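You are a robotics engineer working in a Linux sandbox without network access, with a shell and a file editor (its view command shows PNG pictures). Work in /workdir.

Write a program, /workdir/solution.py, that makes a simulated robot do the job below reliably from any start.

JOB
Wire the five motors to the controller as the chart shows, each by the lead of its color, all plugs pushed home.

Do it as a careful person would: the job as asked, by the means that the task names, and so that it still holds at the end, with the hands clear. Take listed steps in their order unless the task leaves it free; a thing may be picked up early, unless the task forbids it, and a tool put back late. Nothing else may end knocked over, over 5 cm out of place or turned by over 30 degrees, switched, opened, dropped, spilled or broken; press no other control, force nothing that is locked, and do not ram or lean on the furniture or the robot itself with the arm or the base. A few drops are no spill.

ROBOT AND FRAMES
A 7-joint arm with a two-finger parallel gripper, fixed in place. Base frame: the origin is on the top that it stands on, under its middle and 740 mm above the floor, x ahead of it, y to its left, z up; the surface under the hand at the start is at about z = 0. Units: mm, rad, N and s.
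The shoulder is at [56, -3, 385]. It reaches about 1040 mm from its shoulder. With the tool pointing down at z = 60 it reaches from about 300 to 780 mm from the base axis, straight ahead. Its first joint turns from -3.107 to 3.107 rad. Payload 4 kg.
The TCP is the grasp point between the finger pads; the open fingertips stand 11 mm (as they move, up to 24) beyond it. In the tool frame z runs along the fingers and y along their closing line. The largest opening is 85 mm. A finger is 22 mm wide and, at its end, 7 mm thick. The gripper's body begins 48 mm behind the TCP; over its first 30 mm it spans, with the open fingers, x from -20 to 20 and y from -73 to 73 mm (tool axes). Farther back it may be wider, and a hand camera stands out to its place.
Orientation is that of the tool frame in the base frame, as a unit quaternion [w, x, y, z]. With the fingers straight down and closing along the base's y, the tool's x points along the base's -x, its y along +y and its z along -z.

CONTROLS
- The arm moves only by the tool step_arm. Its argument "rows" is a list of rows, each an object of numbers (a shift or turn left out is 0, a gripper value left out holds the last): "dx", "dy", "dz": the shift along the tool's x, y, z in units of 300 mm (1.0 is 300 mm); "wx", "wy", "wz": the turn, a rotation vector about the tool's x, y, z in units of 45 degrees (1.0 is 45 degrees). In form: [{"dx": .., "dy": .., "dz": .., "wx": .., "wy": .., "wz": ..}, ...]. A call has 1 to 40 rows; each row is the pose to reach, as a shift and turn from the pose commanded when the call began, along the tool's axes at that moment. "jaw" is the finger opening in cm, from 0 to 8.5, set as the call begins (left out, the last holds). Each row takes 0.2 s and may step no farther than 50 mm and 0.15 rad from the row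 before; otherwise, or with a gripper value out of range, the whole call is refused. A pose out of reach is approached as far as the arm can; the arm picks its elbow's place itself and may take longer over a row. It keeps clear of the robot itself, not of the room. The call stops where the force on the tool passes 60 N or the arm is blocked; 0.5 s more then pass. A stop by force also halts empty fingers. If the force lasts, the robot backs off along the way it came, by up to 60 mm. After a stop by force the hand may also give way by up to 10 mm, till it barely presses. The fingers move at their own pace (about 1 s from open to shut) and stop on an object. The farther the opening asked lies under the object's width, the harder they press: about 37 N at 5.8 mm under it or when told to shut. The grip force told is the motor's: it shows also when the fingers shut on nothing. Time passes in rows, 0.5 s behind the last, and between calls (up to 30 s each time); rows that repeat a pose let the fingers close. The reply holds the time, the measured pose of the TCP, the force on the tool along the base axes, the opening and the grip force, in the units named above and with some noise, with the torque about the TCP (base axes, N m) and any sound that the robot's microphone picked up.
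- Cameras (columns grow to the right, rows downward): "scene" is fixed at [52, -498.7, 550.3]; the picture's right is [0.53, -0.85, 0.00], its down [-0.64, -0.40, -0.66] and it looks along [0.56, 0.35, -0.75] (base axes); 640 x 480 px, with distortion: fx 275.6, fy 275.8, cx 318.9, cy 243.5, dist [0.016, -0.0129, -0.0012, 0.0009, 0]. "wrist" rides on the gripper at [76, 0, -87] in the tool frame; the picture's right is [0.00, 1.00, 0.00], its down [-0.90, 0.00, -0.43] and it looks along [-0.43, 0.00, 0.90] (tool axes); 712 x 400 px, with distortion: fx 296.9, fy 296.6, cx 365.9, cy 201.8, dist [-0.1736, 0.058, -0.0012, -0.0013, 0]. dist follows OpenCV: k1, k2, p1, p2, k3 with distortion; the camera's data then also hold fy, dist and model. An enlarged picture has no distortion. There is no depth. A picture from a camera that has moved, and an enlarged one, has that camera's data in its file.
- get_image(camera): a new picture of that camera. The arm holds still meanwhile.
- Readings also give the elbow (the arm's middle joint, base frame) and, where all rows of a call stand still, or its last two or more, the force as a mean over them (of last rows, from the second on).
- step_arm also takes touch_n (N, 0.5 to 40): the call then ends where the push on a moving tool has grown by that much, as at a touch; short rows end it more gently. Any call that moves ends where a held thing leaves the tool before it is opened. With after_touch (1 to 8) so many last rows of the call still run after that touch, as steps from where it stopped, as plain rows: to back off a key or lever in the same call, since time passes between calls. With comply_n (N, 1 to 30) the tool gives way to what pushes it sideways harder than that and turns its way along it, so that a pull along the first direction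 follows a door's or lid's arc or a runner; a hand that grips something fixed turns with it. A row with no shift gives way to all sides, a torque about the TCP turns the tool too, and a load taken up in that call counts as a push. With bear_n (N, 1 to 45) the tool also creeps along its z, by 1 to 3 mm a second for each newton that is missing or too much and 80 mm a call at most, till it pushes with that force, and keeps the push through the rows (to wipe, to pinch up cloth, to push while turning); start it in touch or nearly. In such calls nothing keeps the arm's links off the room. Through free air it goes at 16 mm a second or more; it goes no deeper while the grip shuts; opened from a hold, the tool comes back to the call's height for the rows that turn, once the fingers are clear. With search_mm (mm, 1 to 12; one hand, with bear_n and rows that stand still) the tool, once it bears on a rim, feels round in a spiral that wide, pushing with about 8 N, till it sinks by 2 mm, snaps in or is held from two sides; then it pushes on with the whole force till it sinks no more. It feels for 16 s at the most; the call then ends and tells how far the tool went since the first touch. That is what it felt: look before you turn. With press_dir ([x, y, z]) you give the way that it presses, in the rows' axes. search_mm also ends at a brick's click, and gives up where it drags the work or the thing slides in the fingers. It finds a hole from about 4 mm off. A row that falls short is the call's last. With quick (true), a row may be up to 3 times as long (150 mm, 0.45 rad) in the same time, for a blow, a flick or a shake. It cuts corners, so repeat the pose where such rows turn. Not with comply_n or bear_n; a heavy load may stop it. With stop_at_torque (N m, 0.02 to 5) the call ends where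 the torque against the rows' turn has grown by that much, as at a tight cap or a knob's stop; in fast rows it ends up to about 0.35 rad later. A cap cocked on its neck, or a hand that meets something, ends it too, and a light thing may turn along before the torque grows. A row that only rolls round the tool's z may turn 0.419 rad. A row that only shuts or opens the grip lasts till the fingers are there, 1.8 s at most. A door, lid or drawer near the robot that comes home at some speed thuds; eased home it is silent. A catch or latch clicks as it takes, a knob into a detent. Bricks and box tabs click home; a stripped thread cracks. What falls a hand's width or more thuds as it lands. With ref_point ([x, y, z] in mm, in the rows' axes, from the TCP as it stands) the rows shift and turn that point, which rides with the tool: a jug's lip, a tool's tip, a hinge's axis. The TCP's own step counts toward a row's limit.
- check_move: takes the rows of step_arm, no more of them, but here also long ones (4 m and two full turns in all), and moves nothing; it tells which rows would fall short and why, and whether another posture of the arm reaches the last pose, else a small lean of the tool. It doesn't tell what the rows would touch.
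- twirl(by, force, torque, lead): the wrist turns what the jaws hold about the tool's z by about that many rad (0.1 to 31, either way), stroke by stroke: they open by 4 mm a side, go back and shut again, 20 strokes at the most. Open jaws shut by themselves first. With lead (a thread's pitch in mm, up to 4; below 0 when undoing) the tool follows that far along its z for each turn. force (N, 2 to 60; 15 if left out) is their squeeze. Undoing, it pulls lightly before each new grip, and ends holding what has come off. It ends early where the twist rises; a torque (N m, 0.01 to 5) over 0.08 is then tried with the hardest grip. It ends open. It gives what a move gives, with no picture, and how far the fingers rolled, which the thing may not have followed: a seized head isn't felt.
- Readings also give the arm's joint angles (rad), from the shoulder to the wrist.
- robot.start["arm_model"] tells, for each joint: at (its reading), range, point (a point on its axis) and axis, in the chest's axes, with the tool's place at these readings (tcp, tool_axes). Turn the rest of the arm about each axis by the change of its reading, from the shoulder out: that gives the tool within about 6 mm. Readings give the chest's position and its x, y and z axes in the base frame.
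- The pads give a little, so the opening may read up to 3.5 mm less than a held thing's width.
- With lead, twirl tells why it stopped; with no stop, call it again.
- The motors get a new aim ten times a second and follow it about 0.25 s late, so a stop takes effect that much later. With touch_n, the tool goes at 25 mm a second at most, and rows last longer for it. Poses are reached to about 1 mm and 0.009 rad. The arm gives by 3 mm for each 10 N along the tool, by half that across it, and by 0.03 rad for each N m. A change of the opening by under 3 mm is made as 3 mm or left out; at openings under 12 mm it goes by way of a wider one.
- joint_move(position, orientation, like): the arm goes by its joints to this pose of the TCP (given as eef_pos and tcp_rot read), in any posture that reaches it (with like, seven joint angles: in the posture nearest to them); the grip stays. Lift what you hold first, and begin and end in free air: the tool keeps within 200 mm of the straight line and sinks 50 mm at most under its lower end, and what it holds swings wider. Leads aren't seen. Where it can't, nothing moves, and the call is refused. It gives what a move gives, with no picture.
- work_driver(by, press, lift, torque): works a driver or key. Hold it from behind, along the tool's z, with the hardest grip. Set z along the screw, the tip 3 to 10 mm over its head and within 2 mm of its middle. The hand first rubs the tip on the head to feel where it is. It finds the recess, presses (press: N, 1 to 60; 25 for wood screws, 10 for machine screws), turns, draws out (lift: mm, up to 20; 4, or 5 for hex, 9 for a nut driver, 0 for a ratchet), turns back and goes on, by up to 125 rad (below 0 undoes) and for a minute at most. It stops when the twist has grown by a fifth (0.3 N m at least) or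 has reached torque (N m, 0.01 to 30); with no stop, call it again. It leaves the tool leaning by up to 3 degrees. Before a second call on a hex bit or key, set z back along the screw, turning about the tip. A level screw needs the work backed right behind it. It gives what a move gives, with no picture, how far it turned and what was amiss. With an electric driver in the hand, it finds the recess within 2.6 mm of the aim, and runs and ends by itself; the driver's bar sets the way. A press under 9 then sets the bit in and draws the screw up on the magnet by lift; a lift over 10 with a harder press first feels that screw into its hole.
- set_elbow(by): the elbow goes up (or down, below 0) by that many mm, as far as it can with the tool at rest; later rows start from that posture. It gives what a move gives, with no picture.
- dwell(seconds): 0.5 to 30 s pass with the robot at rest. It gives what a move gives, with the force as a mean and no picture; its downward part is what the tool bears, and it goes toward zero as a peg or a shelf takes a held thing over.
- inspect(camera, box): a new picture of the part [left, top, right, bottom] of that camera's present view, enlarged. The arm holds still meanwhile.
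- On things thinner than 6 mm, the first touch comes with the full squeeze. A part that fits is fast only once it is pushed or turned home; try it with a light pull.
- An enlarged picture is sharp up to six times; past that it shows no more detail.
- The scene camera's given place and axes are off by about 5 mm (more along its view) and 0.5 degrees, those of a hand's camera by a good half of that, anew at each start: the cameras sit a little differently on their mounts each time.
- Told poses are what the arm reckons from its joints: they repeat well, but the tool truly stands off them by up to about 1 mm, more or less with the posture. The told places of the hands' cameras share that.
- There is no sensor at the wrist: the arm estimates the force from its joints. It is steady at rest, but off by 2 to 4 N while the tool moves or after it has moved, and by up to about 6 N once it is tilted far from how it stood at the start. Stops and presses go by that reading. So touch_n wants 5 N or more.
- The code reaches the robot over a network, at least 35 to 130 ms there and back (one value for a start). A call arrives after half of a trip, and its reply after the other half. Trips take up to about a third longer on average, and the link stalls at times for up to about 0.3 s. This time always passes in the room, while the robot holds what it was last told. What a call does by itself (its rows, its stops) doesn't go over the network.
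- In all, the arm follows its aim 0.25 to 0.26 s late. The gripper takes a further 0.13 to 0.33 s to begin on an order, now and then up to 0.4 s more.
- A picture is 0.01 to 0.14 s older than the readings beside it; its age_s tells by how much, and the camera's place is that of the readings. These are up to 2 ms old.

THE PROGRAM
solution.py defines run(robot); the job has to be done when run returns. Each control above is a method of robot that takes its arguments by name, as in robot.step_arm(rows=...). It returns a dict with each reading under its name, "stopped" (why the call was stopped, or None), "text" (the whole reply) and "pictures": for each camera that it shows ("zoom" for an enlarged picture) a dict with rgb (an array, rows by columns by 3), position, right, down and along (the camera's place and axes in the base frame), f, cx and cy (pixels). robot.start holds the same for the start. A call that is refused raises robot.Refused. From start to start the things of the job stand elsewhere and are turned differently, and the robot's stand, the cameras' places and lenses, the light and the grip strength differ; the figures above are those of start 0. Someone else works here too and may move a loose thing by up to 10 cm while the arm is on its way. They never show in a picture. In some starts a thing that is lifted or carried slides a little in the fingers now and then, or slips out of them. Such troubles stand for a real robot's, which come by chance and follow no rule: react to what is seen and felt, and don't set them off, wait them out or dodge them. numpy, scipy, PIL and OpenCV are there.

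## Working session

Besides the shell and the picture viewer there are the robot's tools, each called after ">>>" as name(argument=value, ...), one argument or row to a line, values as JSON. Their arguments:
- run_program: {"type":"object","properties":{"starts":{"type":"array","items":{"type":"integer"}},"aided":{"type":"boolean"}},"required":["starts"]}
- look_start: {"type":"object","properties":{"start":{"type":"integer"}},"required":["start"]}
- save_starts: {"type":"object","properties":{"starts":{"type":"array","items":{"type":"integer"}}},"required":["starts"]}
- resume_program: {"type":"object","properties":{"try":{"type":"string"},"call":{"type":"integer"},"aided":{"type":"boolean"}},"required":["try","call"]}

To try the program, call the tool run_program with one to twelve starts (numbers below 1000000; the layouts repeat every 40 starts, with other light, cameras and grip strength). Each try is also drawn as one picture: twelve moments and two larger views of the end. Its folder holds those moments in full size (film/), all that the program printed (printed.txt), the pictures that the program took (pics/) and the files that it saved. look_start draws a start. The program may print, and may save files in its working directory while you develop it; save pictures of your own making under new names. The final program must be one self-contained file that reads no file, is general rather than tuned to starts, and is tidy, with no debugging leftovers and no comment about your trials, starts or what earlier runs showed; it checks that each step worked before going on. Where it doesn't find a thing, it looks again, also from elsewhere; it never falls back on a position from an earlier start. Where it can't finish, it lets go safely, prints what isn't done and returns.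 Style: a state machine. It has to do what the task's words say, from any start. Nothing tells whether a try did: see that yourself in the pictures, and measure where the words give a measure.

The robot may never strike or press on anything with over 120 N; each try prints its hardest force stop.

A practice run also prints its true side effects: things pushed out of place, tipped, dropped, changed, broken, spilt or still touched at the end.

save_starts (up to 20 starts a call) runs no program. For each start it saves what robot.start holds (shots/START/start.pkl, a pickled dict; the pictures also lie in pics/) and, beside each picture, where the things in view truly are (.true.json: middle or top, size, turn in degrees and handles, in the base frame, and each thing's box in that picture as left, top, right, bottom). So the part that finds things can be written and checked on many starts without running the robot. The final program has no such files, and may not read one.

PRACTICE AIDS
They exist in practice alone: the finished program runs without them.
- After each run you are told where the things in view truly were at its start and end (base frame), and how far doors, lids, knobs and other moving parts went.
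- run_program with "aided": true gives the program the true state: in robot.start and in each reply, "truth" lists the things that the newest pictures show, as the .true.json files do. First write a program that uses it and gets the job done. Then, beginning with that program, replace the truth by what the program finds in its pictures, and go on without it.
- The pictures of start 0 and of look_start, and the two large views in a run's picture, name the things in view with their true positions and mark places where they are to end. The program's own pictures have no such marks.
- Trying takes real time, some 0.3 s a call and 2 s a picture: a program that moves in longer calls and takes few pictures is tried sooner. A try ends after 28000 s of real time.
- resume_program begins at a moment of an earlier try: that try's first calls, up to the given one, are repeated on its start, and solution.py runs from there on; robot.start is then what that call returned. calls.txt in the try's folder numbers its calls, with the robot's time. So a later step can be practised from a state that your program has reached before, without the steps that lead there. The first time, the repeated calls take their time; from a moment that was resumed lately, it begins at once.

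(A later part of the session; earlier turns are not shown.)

>>> run_program(
  starts=[19,14,2,18,21,24],
)

```text
start 19: the program crashed; ended at 125 s after 76 calls; force stops 0; side effects: rig lead y a is still touched; picture: runs/024_start19/film.png
truly, at the start (base frame, mm): red motor lead middle [654.0, -214.0, 3.0]; red plug middle [643.0, -121.0, 6.0], turned -12.0 degrees; red plug middle [701.0, -133.0, 6.0], turned -12.0 degrees; green motor lead middle [381.0, -269.0, 3.0]; green plug middle [352.0, -180.0, 6.0], turned -1.0 degrees; green plug middle [412.0, -181.0, 6.0], turned -1.0 degrees; blue motor lead middle [955.0, -129.0, 3.0]; blue plug middle [879.0, -73.0, 6.0], turned 35.0 degrees; blue plug middle [928.0, -39.0, 6.0], turned 35.0 degrees; yellow motor lead middle [283.0, -223.0, 3.0]; yellow plug middle [244.0, -147.0, 6.0], turned 20.0 degrees; yellow plug middle [301.0, -126.0, 6.0], turned 20.0 degrees; orange motor lead middle [531.0, -251.0, 3.0]; orange plug middle [513.0, -159.0, 6.0], turned -8.0 degrees; orange plug middle [573.0, -167.0, 6.0], turned -8.0 degrees; wiring chart middle [467.0, 205.0, 133.0], turned -15.0 degrees
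truly, at the end (base frame, mm): red motor lead middle [654.0, -214.0, 3.0]; red plug middle [643.0, -121.0, 6.0], turned -12.0 degrees; red plug middle [701.0, -133.0, 6.0], turned -12.0 degrees; green motor lead middle [380.0, -228.0, 11.0]; green plug middle [375.0, -109.0, 34.0], turned 0.0 degrees; green plug middle [414.0, -177.0, 6.0], turned -1.0 degrees; blue motor lead middle [955.0, -129.0, 3.0]; blue plug middle [879.0, -73.0, 6.0], turned 35.0 degrees; blue plug middle [928.0, -39.0, 6.0], turned 35.0 degrees; yellow motor lead middle [283.0, -223.0, 3.0]; yellow plug middle [244.0, -147.0, 6.0], turned 20.0 degrees; yellow plug middle [300.0, -125.0, 6.0], turned 20.0 degrees; orange motor lead middle [531.0, -251.0, 3.0]; orange plug middle [513.0, -159.0, 6.0], turned -8.0 degrees; orange plug middle [573.0, -167.0, 6.0], turned -8.0 degrees; wiring chart middle [467.0, 205.0, 133.0], turned -15.0 degrees
g6 g6^U | seated 1 cpu 21 elbow 564 J0 short 0
Traceback (most recent call last):
  File "solution.py", line 1889, in run
    state=state(); nxt=state.__name__ if state else ''; p=job.plan
  File "solution.py", line 1663, in unplug
    pulled = arm.move(arm.pose.shifted(-20 * AHEAD), pace=3, rest=1, touch_n=48)
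  File "solution.py", line 787, in move
    if not self.run_rows(steps[:count], base, **options):
           ~~~~~~~~~~~~~^^^^^^^^^^^^^^^^^^^^^^^^^^^^^^^^
  File "solution.py", line 775, in run_rows
    self.reading = self.call("step_arm", rows=rows, **options)
                   ~~~~~~~~~^^^^^^^^^^^^^^^^^^^^^^^^^^^^^^^^^^
  File "solution.py", line 707, in call
    reply = getattr(self.robot, control)(**arguments)
  File "solution.py", line 1842, in g
    r=f(**kw); s.n+=1; arm=s.job.arm
Refused: 48 is not a number from 0.5 to 40

start 14: the program crashed; ended at 121 s after 75 calls; force stops 0; side effects: rig lead y a is still touched; picture: runs/024_start14/film.png
truly, at the start (base frame, mm): red motor lead middle [669.0, -264.0, 3.0]; red plug middle [684.0, -171.0, 6.0], turned -28.0 degrees; red plug middle [737.0, -199.0, 6.0], turned -28.0 degrees; green motor lead middle [534.0, -284.0, 3.0]; green plug middle [459.0, -228.0, 6.0], turned 34.0 degrees; green plug middle [509.0, -194.0, 6.0], turned 34.0 degrees; blue motor lead middle [877.0, -246.0, 3.0]; blue plug middle [819.0, -173.0, 6.0], turned 20.0 degrees; blue plug middle [876.0, -153.0, 6.0], turned 20.0 degrees; yellow motor lead middle [198.0, -157.0, 3.0]; yellow plug middle [212.0, -64.0, 6.0], turned -27.0 degrees; yellow plug middle [265.0, -92.0, 6.0], turned -27.0 degrees; orange motor lead middle [666.0, -201.0, 8.0]; orange plug middle [617.0, -112.0, 6.0], turned 2.0 degrees; orange plug middle [677.0, -110.0, 6.0], turned 2.0 degrees
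truly, at the end (base frame, mm): red motor lead middle [669.0, -264.0, 3.0]; red plug middle [684.0, -171.0, 6.0], turned -28.0 degrees; red plug middle [737.0, -199.0, 6.0], turned -28.0 degrees; green motor lead middle [436.0, -226.0, 11.0]; green plug middle [425.0, -109.0, 34.0], turned 0.0 degrees; green plug middle [504.0, -176.0, 6.0], turned -26.0 degrees; blue motor lead middle [877.0, -246.0, 3.0]; blue plug middle [819.0, -173.0, 6.0], turned 20.0 degrees; blue plug middle [876.0, -153.0, 6.0], turned 20.0 degrees; yellow motor lead middle [198.0, -157.0, 3.0]; yellow plug middle [212.0, -64.0, 6.0], turned -27.0 degrees; yellow plug middle [265.0, -92.0, 6.0], turned -27.0 degrees; orange motor lead middle [666.0, -201.0, 8.0]; orange plug middle [617.0, -112.0, 6.0], turned 2.0 degrees; orange plug middle [677.0, -110.0, 6.0], turned 2.0 degrees; wiring chart middle [589.0, 138.0, 133.0], turned -4.0 degrees
g6 g6^U | seated 1 cpu 23 elbow 542 J1 short 0
Traceback (most recent call last):
  File "solution.py", line 1889, in run
    state=state(); nxt=state.__name__ if state else ''; p=job.plan
  File "solution.py", line 1663, in unplug
    pulled = arm.move(arm.pose.shifted(-20 * AHEAD), pace=3, rest=1, touch_n=48)
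  File "solution.py", line 787, in move
    if not self.run_rows(steps[:count], base, **options):
           ~~~~~~~~~~~~~^^^^^^^^^^^^^^^^^^^^^^^^^^^^^^^^
  File "solution.py", line 775, in run_rows
    self.reading = self.call("step_arm", rows=rows, **options)
                   ~~~~~~~~~^^^^^^^^^^^^^^^^^^^^^^^^^^^^^^^^^^
  File "solution.py", line 707, in call
    reply = getattr(self.robot, control)(**arguments)
  File "solution.py", line 1842, in g
    r=f(**kw); s.n+=1; arm=s.job.arm
Refused: 48 is not a number from 0.5 to 40

start 2: the program crashed; ended at 126 s after 74 calls; force stops 0; side effects: rig lead y b is still touched; picture: runs/024_start2/film.png
truly, at the start (base frame, mm): red motor lead middle [550.0, 343.0, 4.0]; red plug middle [488.0, 412.0, 6.0], turned 24.0 degrees; red plug middle [542.0, 437.0, 6.0], turned 23.0 degrees; green motor lead middle [399.0, 124.0, 3.0]; green plug middle [345.0, 200.0, 6.0], turned 16.0 degrees; green plug middle [403.0, 218.0, 6.0], turned 16.0 degrees; blue motor lead middle [676.0, 455.0, 3.0]; blue plug middle [608.0, 519.0, 6.0], turned 28.0 degrees; blue plug middle [661.0, 547.0, 6.0], turned 28.0 degrees; yellow motor lead middle [359.0, 53.0, 4.0]; yellow plug middle [279.0, 104.0, 6.0], turned 39.0 degrees; yellow plug middle [327.0, 140.0, 6.0], turned 39.0 degrees; orange motor lead middle [510.0, 292.0, 3.0]; orange plug middle [420.0, 311.0, 6.0], turned 59.0 degrees; orange plug middle [447.0, 363.0, 7.0], turned 58.0 degrees; wiring chart middle [311.0, 536.0, 133.0], turned 36.0 degrees
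truly, at the end (base frame, mm): red motor lead middle [550.0, 343.0, 4.0]; red plug middle [488.0, 412.0, 6.0], turned 24.0 degrees; red plug middle [542.0, 437.0, 6.0], turned 23.0 degrees; green motor lead middle [437.0, 214.0, 11.0]; green plug middle [348.0, 212.0, 6.0], turned 65.0 degrees; green plug middle [374.0, 307.0, 34.0], turned 45.0 degrees; blue motor lead middle [676.0, 455.0, 3.0]; blue plug middle [608.0, 519.0, 6.0], turned 28.0 degrees; blue plug middle [661.0, 547.0, 6.0], turned 28.0 degrees; yellow motor lead middle [360.0, 54.0, 3.0]; yellow plug middle [279.0, 104.0, 6.0], turned 39.0 degrees; yellow plug middle [327.0, 141.0, 6.0], turned 41.0 degrees; orange motor lead middle [510.0, 292.0, 3.0]; orange plug middle [420.0, 311.0, 6.0], turned 59.0 degrees; orange plug middle [447.0, 363.0, 7.0], turned 58.0 degrees; wiring chart middle [311.0, 536.0, 133.0], turned 36.0 degrees
g1 g1^U | seated 1 cpu 23 elbow 547 J0 short 0
Traceback (most recent call last):
  File "solution.py", line 1889, in run
    state=state(); nxt=state.__name__ if state else ''; p=job.plan
  File "solution.py", line 1663, in unplug
    pulled = arm.move(arm.pose.shifted(-20 * AHEAD), pace=3, rest=1, touch_n=48)
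  File "solution.py", line 787, in move
    if not self.run_rows(steps[:count], base, **options):
           ~~~~~~~~~~~~~^^^^^^^^^^^^^^^^^^^^^^^^^^^^^^^^
  File "solution.py", line 775, in run_rows
    self.reading = self.call("step_arm", rows=rows, **options)
                   ~~~~~~~~~^^^^^^^^^^^^^^^^^^^^^^^^^^^^^^^^^^
  File "solution.py", line 707, in call
    reply = getattr(self.robot, control)(**arguments)
  File "solution.py", line 1842, in g
    r=f(**kw); s.n+=1; arm=s.job.arm
Refused: 48 is not a number from 0.5 to 40

start 18: the program crashed; ended at 122 s after 76 calls; force stops 0; side effects: rig lead y a is still touched; picture: runs/024_start18/film.png
truly, at the start (base frame, mm): red motor lead middle [409.0, 204.0, 3.0]; red plug middle [467.0, 130.0, 6.0], turned -160.0 degrees; red plug middle [410.0, 110.0, 6.0], turned -160.0 degrees; green motor lead middle [635.0, 188.0, 3.0]; green plug middle [675.0, 103.0, 6.0], turned -174.0 degrees; green plug middle [615.0, 96.0, 6.0], turned -174.0 degrees; blue motor lead middle [208.0, 177.0, 3.0]; blue plug middle [223.0, 85.0, 6.0], turned 171.0 degrees; blue plug middle [164.0, 94.0, 6.0], turned 171.0 degrees; yellow motor lead middle [854.0, 148.0, 3.0]; yellow plug middle [929.0, 92.0, 6.0], turned -146.0 degrees; yellow plug middle [879.0, 58.0, 6.0], turned -146.0 degrees; orange motor lead middle [520.0, 154.0, 3.0]; orange plug middle [546.0, 69.0, 6.0], turned -171.0 degrees; orange plug middle [487.0, 59.0, 6.0], turned -171.0 degrees; wiring chart middle [559.0, -165.0, 133.0], turned 175.0 degrees
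truly, at the end (base frame, mm): red motor lead middle [409.0, 204.0, 3.0]; red plug middle [467.0, 130.0, 6.0], turned -160.0 degrees; red plug middle [410.0, 110.0, 6.0], turned -160.0 degrees; green motor lead middle [693.0, 163.0, 11.0]; green plug middle [725.0, 59.0, 34.0], turned 180.0 degrees; green plug middle [623.0, 94.0, 6.0], turned 158.0 degrees; blue motor lead middle [208.0, 177.0, 3.0]; blue plug middle [223.0, 85.0, 6.0], turned 171.0 degrees; blue plug middle [164.0, 94.0, 6.0], turned 171.0 degrees; yellow motor lead middle [854.0, 148.0, 3.0]; yellow plug middle [929.0, 92.0, 6.0], turned -146.0 degrees; yellow plug middle [879.0, 58.0, 6.0], turned -146.0 degrees; orange motor lead middle [520.0, 154.0, 3.0]; orange plug middle [546.0, 69.0, 6.0], turned -171.0 degrees; orange plug middle [487.0, 59.0, 6.0], turned -171.0 degrees; wiring chart middle [559.0, -165.0, 133.0], turned 175.0 degrees
g6 g6^U | seated 1 cpu 22 elbow 492 J1 short 0
Traceback (most recent call last):
  File "solution.py", line 1889, in run
    state=state(); nxt=state.__name__ if state else ''; p=job.plan
  File "solution.py", line 1663, in unplug
    pulled = arm.move(arm.pose.shifted(-20 * AHEAD), pace=3, rest=1, touch_n=48)
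  File "solution.py", line 787, in move
    if not self.run_rows(steps[:count], base, **options):
           ~~~~~~~~~~~~~^^^^^^^^^^^^^^^^^^^^^^^^^^^^^^^^
  File "solution.py", line 775, in run_rows
    self.reading = self.call("step_arm", rows=rows, **options)
                   ~~~~~~~~~^^^^^^^^^^^^^^^^^^^^^^^^^^^^^^^^^^
  File "solution.py", line 707, in call
    reply = getattr(self.robot, control)(**arguments)
  File "solution.py", line 1842, in g
    r=f(**kw); s.n+=1; arm=s.job.arm
Refused: 48 is not a number from 0.5 to 40

start 21: the program crashed; ended at 116 s after 74 calls; force stops 0; side effects: rig lead y b is still touched; picture: runs/024_start21/film.png
truly, at the start (base frame, mm): red motor lead middle [625.0, -268.0, 2.0]; red plug middle [656.0, -179.0, 6.0], turned -38.0 degrees; red plug middle [703.0, -216.0, 6.0], turned -38.0 degrees; green motor lead middle [333.0, -186.0, 3.0]; green plug middle [327.0, -92.0, 6.0], turned -15.0 degrees; green plug middle [385.0, -107.0, 6.0], turned -15.0 degrees; blue motor lead middle [834.0, -187.0, 3.0]; blue plug middle [861.0, -97.0, 6.0], turned -35.0 degrees; blue plug middle [910.0, -132.0, 6.0], turned -35.0 degrees; yellow motor lead middle [171.0, -156.0, 3.0]; yellow plug middle [179.0, -62.0, 6.0], turned -24.0 degrees; yellow plug middle [234.0, -87.0, 6.0], turned -24.0 degrees; orange motor lead middle [486.0, -232.0, 3.0]; orange plug middle [487.0, -138.0, 6.0], turned -19.0 degrees; orange plug middle [544.0, -158.0, 6.0], turned -19.0 degrees
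truly, at the end (base frame, mm): red motor lead middle [625.0, -268.0, 2.0]; red plug middle [656.0, -179.0, 6.0], turned -38.0 degrees; red plug middle [703.0, -216.0, 6.0], turned -38.0 degrees; green motor lead middle [441.0, -153.0, 12.0]; green plug middle [346.0, -91.0, 6.0], turned 37.0 degrees; green plug middle [482.0, -48.0, 34.0], turned 1.0 degrees; blue motor lead middle [834.0, -187.0, 3.0]; blue plug middle [861.0, -97.0, 6.0], turned -35.0 degrees; blue plug middle [910.0, -132.0, 6.0], turned -35.0 degrees; yellow motor lead middle [171.0, -156.0, 3.0]; yellow plug middle [179.0, -62.0, 6.0], turned -24.0 degrees; yellow plug middle [234.0, -87.0, 6.0], turned -24.0 degrees; orange motor lead middle [486.0, -232.0, 3.0]; orange plug middle [487.0, -138.0, 6.0], turned -19.0 degrees; orange plug middle [544.0, -158.0, 6.0], turned -19.0 degrees; wiring chart middle [522.0, 258.0, 133.0], turned 6.0 degrees
g1 g1^U | seated 1 cpu 21 elbow 559 J1 short 0
Traceback (most recent call last):
  File "solution.py", line 1889, in run
    state=state(); nxt=state.__name__ if state else ''; p=job.plan
  File "solution.py", line 1663, in unplug
    pulled = arm.move(arm.pose.shifted(-20 * AHEAD), pace=3, rest=1, touch_n=48)
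  File "solution.py", line 787, in move
    if not self.run_rows(steps[:count], base, **options):
           ~~~~~~~~~~~~~^^^^^^^^^^^^^^^^^^^^^^^^^^^^^^^^
  File "solution.py", line 775, in run_rows
    self.reading = self.call("step_arm", rows=rows, **options)
                   ~~~~~~~~~^^^^^^^^^^^^^^^^^^^^^^^^^^^^^^^^^^
  File "solution.py", line 707, in call
    reply = getattr(self.robot, control)(**arguments)
  File "solution.py", line 1842, in g
    r=f(**kw); s.n+=1; arm=s.job.arm
Refused: 48 is not a number from 0.5 to 40

start 24: the program crashed; ended at 116 s after 75 calls; force stops 0; side effects: rig lead y b is still touched; picture: runs/024_start24/film.png
truly, at the start (base frame, mm): red motor lead middle [652.0, -210.0, 3.0]; red plug middle [578.0, -152.0, 6.0], turned 34.0 degrees; red plug middle [628.0, -119.0, 6.0], turned 34.0 degrees; green motor lead middle [400.0, -221.0, 5.0]; green plug middle [344.0, -157.0, 6.0], turned 23.0 degrees; green plug middle [381.0, -126.0, 6.0], turned 28.0 degrees; blue motor lead middle [861.0, -153.0, 3.0]; blue plug middle [806.0, -76.0, 6.0], turned 17.0 degrees; blue plug middle [864.0, -59.0, 6.0], turned 17.0 degrees; yellow motor lead middle [209.0, -202.0, 3.0]; yellow plug middle [147.0, -132.0, 6.0], turned 23.0 degrees; yellow plug middle [202.0, -108.0, 6.0], turned 23.0 degrees; orange motor lead middle [437.0, -209.0, 3.0]; orange plug middle [453.0, -104.0, 6.0], turned -26.0 degrees; orange plug middle [513.0, -159.0, 6.0], turned -32.0 degrees
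truly, at the end (base frame, mm): red motor lead middle [652.0, -210.0, 3.0]; red plug middle [578.0, -152.0, 6.0], turned 34.0 degrees; red plug middle [628.0, -119.0, 6.0], turned 34.0 degrees; green motor lead middle [429.0, -177.0, 13.0]; green plug middle [344.0, -152.0, 6.0], turned 40.0 degrees; green plug middle [432.0, -48.0, 34.0], turned 0.0 degrees; blue motor lead middle [861.0, -153.0, 3.0]; blue plug middle [806.0, -76.0, 6.0], turned 17.0 degrees; blue plug middle [864.0, -59.0, 6.0], turned 17.0 degrees; yellow motor lead middle [209.0, -202.0, 3.0]; yellow plug middle [147.0, -132.0, 6.0], turned 23.0 degrees; yellow plug middle [202.0, -108.0, 6.0], turned 23.0 degrees; orange motor lead middle [437.0, -209.0, 3.0]; orange plug middle [453.0, -104.0, 6.0], turned -26.0 degrees; orange plug middle [513.0, -159.0, 6.0], turned -32.0 degrees; wiring chart middle [534.0, 216.0, 133.0], turned -18.0 degrees
g1 g1^U | seated 1 cpu 21 elbow 539 J1 short 0
Traceback (most recent call last):
  File "solution.py", line 1889, in run
    state=state(); nxt=state.__name__ if state else ''; p=job.plan
  File "solution.py", line 1663, in unplug
    pulled = arm.move(arm.pose.shifted(-20 * AHEAD), pace=3, rest=1, touch_n=48)
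  File "solution.py", line 787, in move
    if not self.run_rows(steps[:count], base, **options):
           ~~~~~~~~~~~~~^^^^^^^^^^^^^^^^^^^^^^^^^^^^^^^^
  File "solution.py", line 775, in run_rows
    self.reading = self.call("step_arm", rows=rows, **options)
                   ~~~~~~~~~^^^^^^^^^^^^^^^^^^^^^^^^^^^^^^^^^^
  File "solution.py", line 707, in call
    reply = getattr(self.robot, control)(**arguments)
  File "solution.py", line 1842, in g
    r=f(**kw); s.n+=1; arm=s.job.arm
Refused: 48 is not a number from 0.5 to 40
```

```bash
cd /workdir && wc -l src/*.py dev_job.py && cat src/h_job.py
```

```text
  139 src/a_geom.py
   52 src/b_colour.py
  137 src/c_rig.py
   80 src/c_text.py
  254 src/d_plug.py
  194 src/e_arm.py
  146 src/f_bench.py
  394 src/g_plan.py
  433 src/h_job.py
   80 dev_job.py
 1909 total


# ---------------------------------------------------------------- the job

MOST_GRASPS = 40
# how far a plug may seem to stand out, by whether it was heard to snap in
LARGEST_GAP = {True: 4.0, False: 2.5}
PULL_LIMIT = 12.0
# the openings at which the fingers hold each part
HOLDING = {"body": (16.5, 22.5), "boot": (5.0, 9.0), "cord": (1.0, 6.0), "bow": (1.0, 6.0)}
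SQUARELY_HELD = 18.6
# forces in N, and turns about the socket's mouth that free a nose which has caught
PRESSES = [(10, (0, 0, 0)), (20, (0, 0, 0)), (28, (0, 0, 0)), (28, (0, -0.07, 0)), (28, (0, 0.07, 0)),
           (28, (0.07, 0, 0)), (34, (0, 0, 0))]
FIRM_PRESSES = PRESSES[:3] + [(36, (0, 0, 0)), (36, (0, -0.07, 0)), (36, (0, 0.07, 0)), (44, (0, 0, 0))]
PUSH_OFFSETS = [UP * z for z in (0, 1.2, -1.2)]
# other places to look from when a look was in vain: (shift along the rail, height, and zoom or distance)
CHART_VARIANTS = [(0, 330, 1.6), (70, 300, 2.0), (-70, 300, 2.0), (160, 360, 1.6), (-160, 360, 1.6), (0, 270, 1.2)]
SURVEY_VARIANTS = [(0, 330, 80), (-80, 280, 110), (80, 280, 40), (0, 420, 100)]


class Job:
    """The state machine: each state is a method that returns the next one."""

    def __init__(self, robot):
        self.robot = robot
        self.arm = Arm(robot)
        self.rig = None
        self.wiring = {}
        self.seated = {}
        self.planner = Planner(self.arm, self.wiring, self.seated)
        self.bench = self.plan = self.grip = self.socket = self.mouth = None
        self.grasps = self.vain_surveys = self.held_opening = self.pushes = 0
        self.tries = Counter()
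        self.presses = Counter()
        self.gaps = {}
        self.snapped = set()

    def run(self):
        state = self.find_rig
        while state:
            try:
                state = state()
            except self.robot.Refused as refusal:
                print(f"The robot refused a call: {refusal}")
                state = self.report if state in (self.let_go, self.leave) else self.let_go

    # ---- helpers

    def go(self, goal, **options):
        """Travel to a pose over everything in the way; False if the tool didn't get there."""
        for _ in range(2):
            if not self.arm.move(*self.planner.route(goal), rest=1, **options) and "touch_n" in options:
                return False
            if self.arm.is_at(goal):
                return True
        return False

    def look_at(self, target, height, behind, zoom=None):
        for pose in self.planner.viewpoints(target, height, behind):
            self.go(pose)
        return self.arm.look(target, zoom) if zoom else self.arm.look()

    def face(self, eye, target, lean):
        """Bring the camera to about this place, the hand leaning toward the rig."""
        axes = hand_axes(np.pi / 2, lean)
        for pose in self.planner.tilted(Pose(eye - axes @ self.arm.mount.p, axes), np.array(target, float)):
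            self.go(pose)

    def withdraw(self, opening):
        """Let go, and draw the fingers back along themselves."""
        self.arm.grip(opening + 1)
        clear = self.arm.pose @ Pose([0, 0, -25], np.eye(3))
        self.arm.move(clear, clear.shifted(35 * UP), pace=15)

    def failed(self):
        self.planner.failures.append((self.plan.part, self.plan.handle.p))

    def is_holding(self):
        """Whether the opening fits the part; to move a lead, the cord next to it will do as well."""
        low, high = HOLDING[self.plan.part]
        return (HOLDING["cord"][0] if self.socket is None else low) < self.arm.opening < high

    def stands_out(self, socket):
        return self.gaps.get(socket, 0) > LARGEST_GAP[socket in self.snapped]

    def seat_tool(self, mouth):
        return seat_pose(mouth) @ self.grip.inverse()

    def grip_is_good(self, view):
        """Whether the plug alone is in the fingers and can go in as it is held; its body is measured anew."""
        arm, plan = self.arm, self.plan
        pose = arm.pose @ self.grip
        if not self.is_holding():
            return False
        if plan.part == "boot":
            pose = boot_held_plug(view, plan.plug.colour, pose, arm.pose)
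            if pose is None or arm.opening < max(6.8, self.held_opening - 0.7):
                return False
        else:
            pose, found = held_plug(view, plan.plug.colour, pose, HELD if plan.plug.lies_flat else HELD_ASKEW)
            if found < 0.6 or arm.opening > SQUARELY_HELD or crossed_share(view, plan.plug.colour, pose) > 0.08:
                return False
        self.grip = arm.pose.inverse() @ pose
        return self.planner.allows_plugging(self.grip, self.socket, plan.opening, -3)

    # ---- getting to know the place

    def find_rig(self):
        arm = self.arm
        guesses = [guess for picture in self.robot.start["pictures"].values()
                   for guess in find_rig(colour_maps(View(picture), np.ones(3)))]
        here = arm.pose
        arm.move(here.shifted(UP * max(0, 340 - here.p[2])))
        lookouts = [Pose(rig.out([30, -50, 340]), hand_axes(heading_of(rig.R[:, 1])))
                    for score, rig in sorted(guesses, key=lambda guess: -guess[0])[:1] if score > SURE_RIG]
        bearing = arm.bearing(arm.pose)
        for swing in (0, 0.7, -0.7, 1.4, -1.4, 2.1, -2.1):
            way = bearing * (1 - min(1, abs(swing))) + swing
            lookouts += [Pose(arm.shoulder * [1, 1, 0] + 430 * level(way) + 400 * UP, hand_axes(way + np.pi + side))
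                         for side in (-1.2, 1.2)]
        for lookout in lookouts:
            arm.move(lookout, rest=1)
            view = arm.look()
            for score, self.rig in find_rig(view)[:1]:
                if score > SURE_RIG and self.calibrated():
                    return self.read_chart
        print("The controller and the motors were not found.")
        return self.report

    def calibrated(self):
        """Look at the sockets from several sides, and work in the rig's frame if they are where it has them."""
        arm = self.arm

        def at(x, y, z, swing=0.0):
            return Pose(self.rig.out([x, y, z]), hand_axes(heading_of(self.rig.R[:, 1]) + swing))

        arm.move(at(30, -70, max(340, arm.pose.p[2])), at(30, -40, 250), rest=1)
        view = arm.look()
        score, self.rig = (find_rig(view) + [(0, None)])[0]
        if score > SURE_RIG:
            arm.gains = white_balance(view, self.rig.out(BENCH_PATCH))
            views = []
            for swing, distance, z in ((0, 110, 150), (-0.6, 75, 80), (0, 60, 75), (0.6, 75, 80)):
                arm.move(at(distance * np.sin(swing), -distance * np.cos(swing), z, swing), rest=2)
                views.append(arm.look(self.rig.out(SOCKETS[2]), 2.5))
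            rig, error, agreeing = calibrate(views, self.rig)
            if agreeing >= 9:
                arm.frame, arm.camera_error = rig, error
                return True
        arm.move(arm.pose.shifted(UP * (400 - arm.pose.p[2])))
        return False

    def read_chart(self):
        """Match the letters on the chart with those on the controller and behind the motors."""
        arm = self.arm
        arm.grip(WIDEST_OPENING)
        for shift, height, zoom in CHART_VARIANTS:
            self.face([30 + shift / 3, -215, height], [30, 30, 90], 0.6)
            views = [arm.look([x, 30, 90], 3.0) for x in (-178, 0, 210)]
            letters = [socket_letter(views, socket) for socket in range(len(SOCKETS))]
            self.face([30 + shift / 2, -130, height + 70], [30 + shift, 220, 130], 0.75)
            self.wiring.update(read_wiring(arm.look([30 + shift, 220, 130], zoom), letters) or {})
            if self.wiring:
                arm.grip(OPENINGS["body"])
                return self.survey
        print("The chart could not be read.")
        return self.leave

    # ---- choosing

    def survey(self):
        """Look over the bench; after a look in vain, from other places."""
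        if "pop" in self.arm.heard:
            self.arm.heard.discard("pop")
            self.gaps.clear()
            self.snapped.clear()
            return self.check_all
        if len(self.seated) == len(SOCKETS):
            return self.check_all
        shift, height, behind = SURVEY_VARIANTS[self.vain_surveys]
        spots = [np.array([x + shift, -135, 0]) for x in (-200, 40, 280)]
        views = []
        for spot in spots if self.arm.pose.p[0] < 40 else spots[::-1]:
            views.append(self.look_at(spot, height, behind))
            if len(views) == 2 and self.arm.contortion() > 0.35:
                if self.arm.contortion() < 1.5 or self.go(Pose([40, -200, 400], hand_axes(np.pi / 2))):
                    self.arm.straighten()
        wanted = {colour: len(self.planner.free_sockets(colour)) for colour in self.wiring}
        self.bench = Bench(views, {colour: count for colour, count in wanted.items() if count}, self.seated)
        return self.choose

    def choose(self):
        if self.grasps >= MOST_GRASPS:
            return self.leave
        self.plan = self.planner.choose(self.bench)
        if self.plan is None or self.plan.last_resort and self.vain_surveys < 2:
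            self.vain_surveys += 1
            return self.survey if self.vain_surveys < len(SURVEY_VARIANTS) else self.leave
        return self.grasp if self.plan.plug.seen_close else self.look_closely

    def look_closely(self):
        """See from three sides how the chosen plug lies now, and what is next to it."""
        old, views = self.plan.plug, []
        centre = old.plan_view.out([-15, 0, 0])
        for pose in self.planner.viewpoints(centre, 185, 32, CLOSE_LOOK_SWINGS):
            if self.go(pose):
                views.append(self.arm.look(centre, 1.7))
        if len(views) < 3:
            old.seen_close = True
            return self.choose
        found, pose = resting_plug(views, old.colour, old.pose.p)
        if found < 0.5:
            self.grasps += 1
            self.planner.failures.append(("look", old.pose.p))
            self.planner.fumbles[old.colour] += 1
            return self.survey
        if pose.p[2] < 7 and pose.R[2, 2] > 0.998:
            pose = flat_pose(*pose.p[:2], heading_of(pose.R[:, 0]), BODY_HALF[2])
        plugs = self.bench.plugs
        plugs[plugs.index(old)] = Plug(old.colour, pose, cord_points(views, centre), True, old.end)
        return self.choose

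    # ---- handling

    def grasp(self):
        arm, plan = self.arm, self.plan
        self.grasps += 1
        self.vain_surveys = self.pushes = self.held_opening = 0
        self.planner.fumbles[plan.plug.colour] = 0 if plan.last_resort else self.planner.fumbles[plan.plug.colour] + 1
        self.socket = plan.socket
        self.gaps.clear()
        tool, down = plan.tool, plan.tool.R[:, 2]
        planned = tip_height(tool, plan.opening)
        if not self.go(tool.shifted(-HOVER * down)):
            self.failed()
            return self.survey
        arm.grip(plan.opening)
        arm.move(tool.shifted(-30 * down), pace=15, rest=1)
        touched = not arm.move(tool.shifted(4 * (planned < 0.5) * down), pace=3, rest=1, touch_n=6)
        height = tip_height(arm.pose, plan.opening)
        if height > max(planned + 2, plan.handle.p[2] - 1):
            self.failed()
            self.withdraw(plan.opening)
            return self.survey
        handle = plan.handle.shifted(UP * height * (touched and height < 2))
        if plan.part == "boot" and plan.socket is not None:
            # bring the fingers' edges up against the plug's back, which then takes the push
            ahead, yields = plan.plug.plan_view.R[:, 0], 2.5 * (plan.socket not in self.seated)
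            arm.move(arm.pose.shifted(0.5 * UP + (2.5 + yields) * ahead), pace=2, rest=1)
            handle = handle.shifted(yields * ahead)
        elif touched and height > 2:
            arm.move(arm.pose.shifted(UP))
        arm.grip(0)
        self.held_opening = arm.opening
        grip = arm.pose.inverse() @ handle
        self.grip = between_pads(grip) if plan.part == "body" else Pose(grip.p * [1, 0, 1], grip.R)
        if not self.is_holding():
            self.failed()
            self.withdraw(max(plan.opening, arm.opening + 5))
            return self.survey
        return self.unplug if plan.socket in self.seated else self.lift

    def unplug(self):
        """Pull a lead's one plug straight out, so that the lead can be laid down anew."""
        arm = self.arm
        pulled = arm.move(arm.pose.shifted(-20 * AHEAD), pace=3, rest=1, touch_n=48)
        if not (pulled and self.is_holding()):
            arm.move(self.plan.tool)
            self.withdraw(self.plan.opening)
            return self.check_seat
        del self.seated[self.socket]
        self.snapped.discard(self.socket)
        arm.heard.discard("pop")
        arm.move(arm.pose.shifted(-30 * AHEAD), pace=10)
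        return self.carry

    def lift(self):
        """Raise the plug, drawing it back from under a cord that lies on it, and see how it is held."""
        arm, plan = self.arm, self.plan
        clear = arm.pose @ Pose([0, 0, -15], np.eye(3))
        drawn = clear.shifted(-30 * plan.plug.plan_view.R[:, 0] * (plan.plug.covered > 3) + 20 * UP)
        if not self.planner.allows(drawn, 0, plan.opening):
            drawn = clear
        lifted = arm.move(clear, Pose(np.r_[drawn.p[:2], clear.p[2] + 45], drawn.R), pace=5, rest=1, touch_n=PULL_LIMIT)
        if lifted and plan.socket is not None and self.grip_is_good(arm.look((arm.pose @ self.grip).p, 3.4)):
            return self.carry
        self.failed()
        return self.lay_down

    def carry(self):
        """Bring the plug to a place before its socket, if need be with the whole lead hanging from it."""
        arm, plan = self.arm, self.plan
        seat = self.seat_tool(SOCKETS[self.socket])
        above = seat.shifted(-(STANDOFF + 5) * AHEAD + 45 * UP)
        if plan.laying:
            self.planner.layings_used[self.socket, tuple(plan.laying[0].p)] += 1
            clear = np.minimum(arm.pose.p, [np.inf, -100, np.inf])
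            aloft = self.planner.aloft(clear, HANGING_HEIGHT, arm.split(arm.pose)[0]) or plan.laying[:1]
            arrived = (arm.move(aloft[0], pace=25, touch_n=PULL_LIMIT) and arm.move(plan.laying[0], pace=16, rest=1)
                       and arm.move(*plan.laying[1:], above, pace=20))
        else:
            arrived = self.go(above, pace=25)
        if arrived:
            return self.line_up
        self.failed()
        return self.lay_down

    def line_up(self):
        """Find the plug and the socket's mouth in one picture, from where the nose shows against the bench."""
        arm, self.mouth = self.arm, SOCKETS[self.socket]
        standoff = self.seat_tool(self.mouth).shifted(-STANDOFF * AHEAD)
        arrived = arm.move(standoff, pace=12, rest=2) and arm.is_at(standoff)
        view = arm.look(self.mouth - 46 * AHEAD, 2.7)
        if not (arrived and self.grip_is_good(view)):
            self.failed()
            return self.lay_down
        pixel = find_socket(view, BASE, self.mouth, 3)
        if pixel is not None:
            ray = view.rays(pixel)[0]
            self.mouth = view.pose.p + ray * (ray @ (self.mouth - view.pose.p))
        return self.push

    def push(self):
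        arm, plan, socket = self.arm, self.plan, self.socket
        mouth = self.mouth + PUSH_OFFSETS[self.tries[socket] // (1 + (plan.part == "boot")) % len(PUSH_OFFSETS)]
        seat = self.seat_tool(mouth)
        self.tries[socket] += 1
        self.pushes += 1
        arm.move(seat.shifted(-16 * AHEAD), seat.shifted(-13 * AHEAD), pace=8, rest=2)
        if arm.press(seat, AHEAD, mouth, PRESSES):
            self.snapped.add(socket)
        elif self.is_holding():
            # a plug that seems nearly in is only tried with a light pull
            pull = 8 if (seat.p - arm.pose.p) @ AHEAD < 5 else 30
            if arm.move(seat.shifted(-18 * AHEAD), pace=3, touch_n=pull) and self.is_holding():
                if plan.part == "body" and self.pushes < len(PUSH_OFFSETS):
                    return self.line_up
                arm.move(seat.shifted(-STANDOFF * AHEAD), pace=12)
                self.planner.misses[socket, plan.part] += 1
                return self.lay_down
        self.seated[socket] = plan.plug.colour
        self.planner.fumbles[plan.plug.colour] = 0
        self.withdraw(plan.opening)
        return self.survey if socket in self.snapped else self.check_seat

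    def lay_down(self):
        arm, plan = self.arm, self.plan
        if arm.opening > 1:
            place = self.planner.resting_place(plan, self.grip, self.bench) or plan.tool
            ahead = (place @ self.grip).R[:, 0] * min(plan.length, 45)
            if self.go(place.shifted(50 * UP + ahead), pace=25, touch_n=PULL_LIMIT):
                arm.move(place.shifted(15 * UP), pace=10)
            else:
                place = Pose(np.r_[arm.pose.p[:2], place.p[2]], arm.pose.R)
            arm.move(place.shifted(0.5 * UP), pace=3, touch_n=6)
        self.withdraw(plan.opening + 9)
        return self.survey

    # ---- making sure

    def check_seat(self):
        """Look whether a plug is in its socket, and how far it stands out."""
        socket = self.socket
        seat = seat_pose(SOCKETS[socket])
        for behind in (65, 30):
            gap = seated_plug(self.look_at(seat.p, 175, behind, 3.0), self.seated[socket], seat)
            if gap is not None:
                break
        else:
            del self.seated[socket]
            self.snapped.discard(socket)
            self.gaps.pop(socket, None)
            return self.check_all
        self.gaps[socket] = gap
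        return self.press_home if self.stands_out(socket) and self.presses[socket] < 2 else self.check_all

    def press_home(self):
        """Push on the back of a plug that is part way in, with the fingers astride its boot."""
        arm, socket, opening = self.arm, self.socket, OPENINGS["boot"]
        self.presses[socket] += 1
        seat, gap = seat_pose(SOCKETS[socket]), self.gaps[socket]
        tools = (grasp_pose(seat, hand_axes(0, 0, roll), opening, -BODY_HALF[0], 7) for roll in BOOT_ROLLS)
        for tool in filter(lambda tool: arm.can_reach(tool, 8), tools):
            behind = tool.shifted(-(gap + 4) * AHEAD)
            self.go(behind.shifted(-45 * tool.R[:, 2]))
            arm.grip(opening)
            if arm.move(behind, pace=4, touch_n=8):
                arm.grip(9)
                if arm.press(tool, AHEAD, SOCKETS[socket], FIRM_PRESSES):
                    self.snapped.add(socket)
                arm.move(arm.pose.shifted(-2 * AHEAD))
            self.withdraw(opening)
            break
        return self.check_seat

    def check_all(self):
        """Look at the plugs that haven't been seen in their sockets since the last one was handled."""
        unchecked = [socket for socket in self.seated if socket not in self.gaps]
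        if unchecked:
            self.socket = min(unchecked, key=lambda socket: abs(SOCKETS[socket, 0] - self.arm.pose.p[0]))
            return self.check_seat
        return self.leave if len(self.seated) == len(SOCKETS) and "pop" not in self.arm.heard else self.survey

    # ---- ending

    def let_go(self):
        """Set down whatever is in the fingers, right where they are."""
        arm = self.arm
        if arm.reading["grasp_force"] > 5:
            arm.move(arm.pose.shifted(-UP * tip_height(arm.pose, arm.opening)), pace=5, touch_n=6)
        self.withdraw(max(arm.opening, OPENINGS["body"]) - 1)
        return self.leave if self.wiring else self.report

    def leave(self):
        for pose in self.planner.viewpoints(BENCH_MIDDLE, 380, 60):
            self.go(pose)
        return self.report

    def report(self):
        if not self.wiring:
            print("Not done: no lead is plugged in.")
        for colour, sockets in self.wiring.items():
            for socket, end in zip(sockets, ("controller", "motor")):
                if socket not in self.seated:
                    print(f"Not done: the {colour} lead is not plugged into the {end}.")
                elif self.stands_out(socket):
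                    print(f"Not done: the {colour} plug is not home in the {end}.")
        return None


def run(robot):
    Job(robot).run()
```

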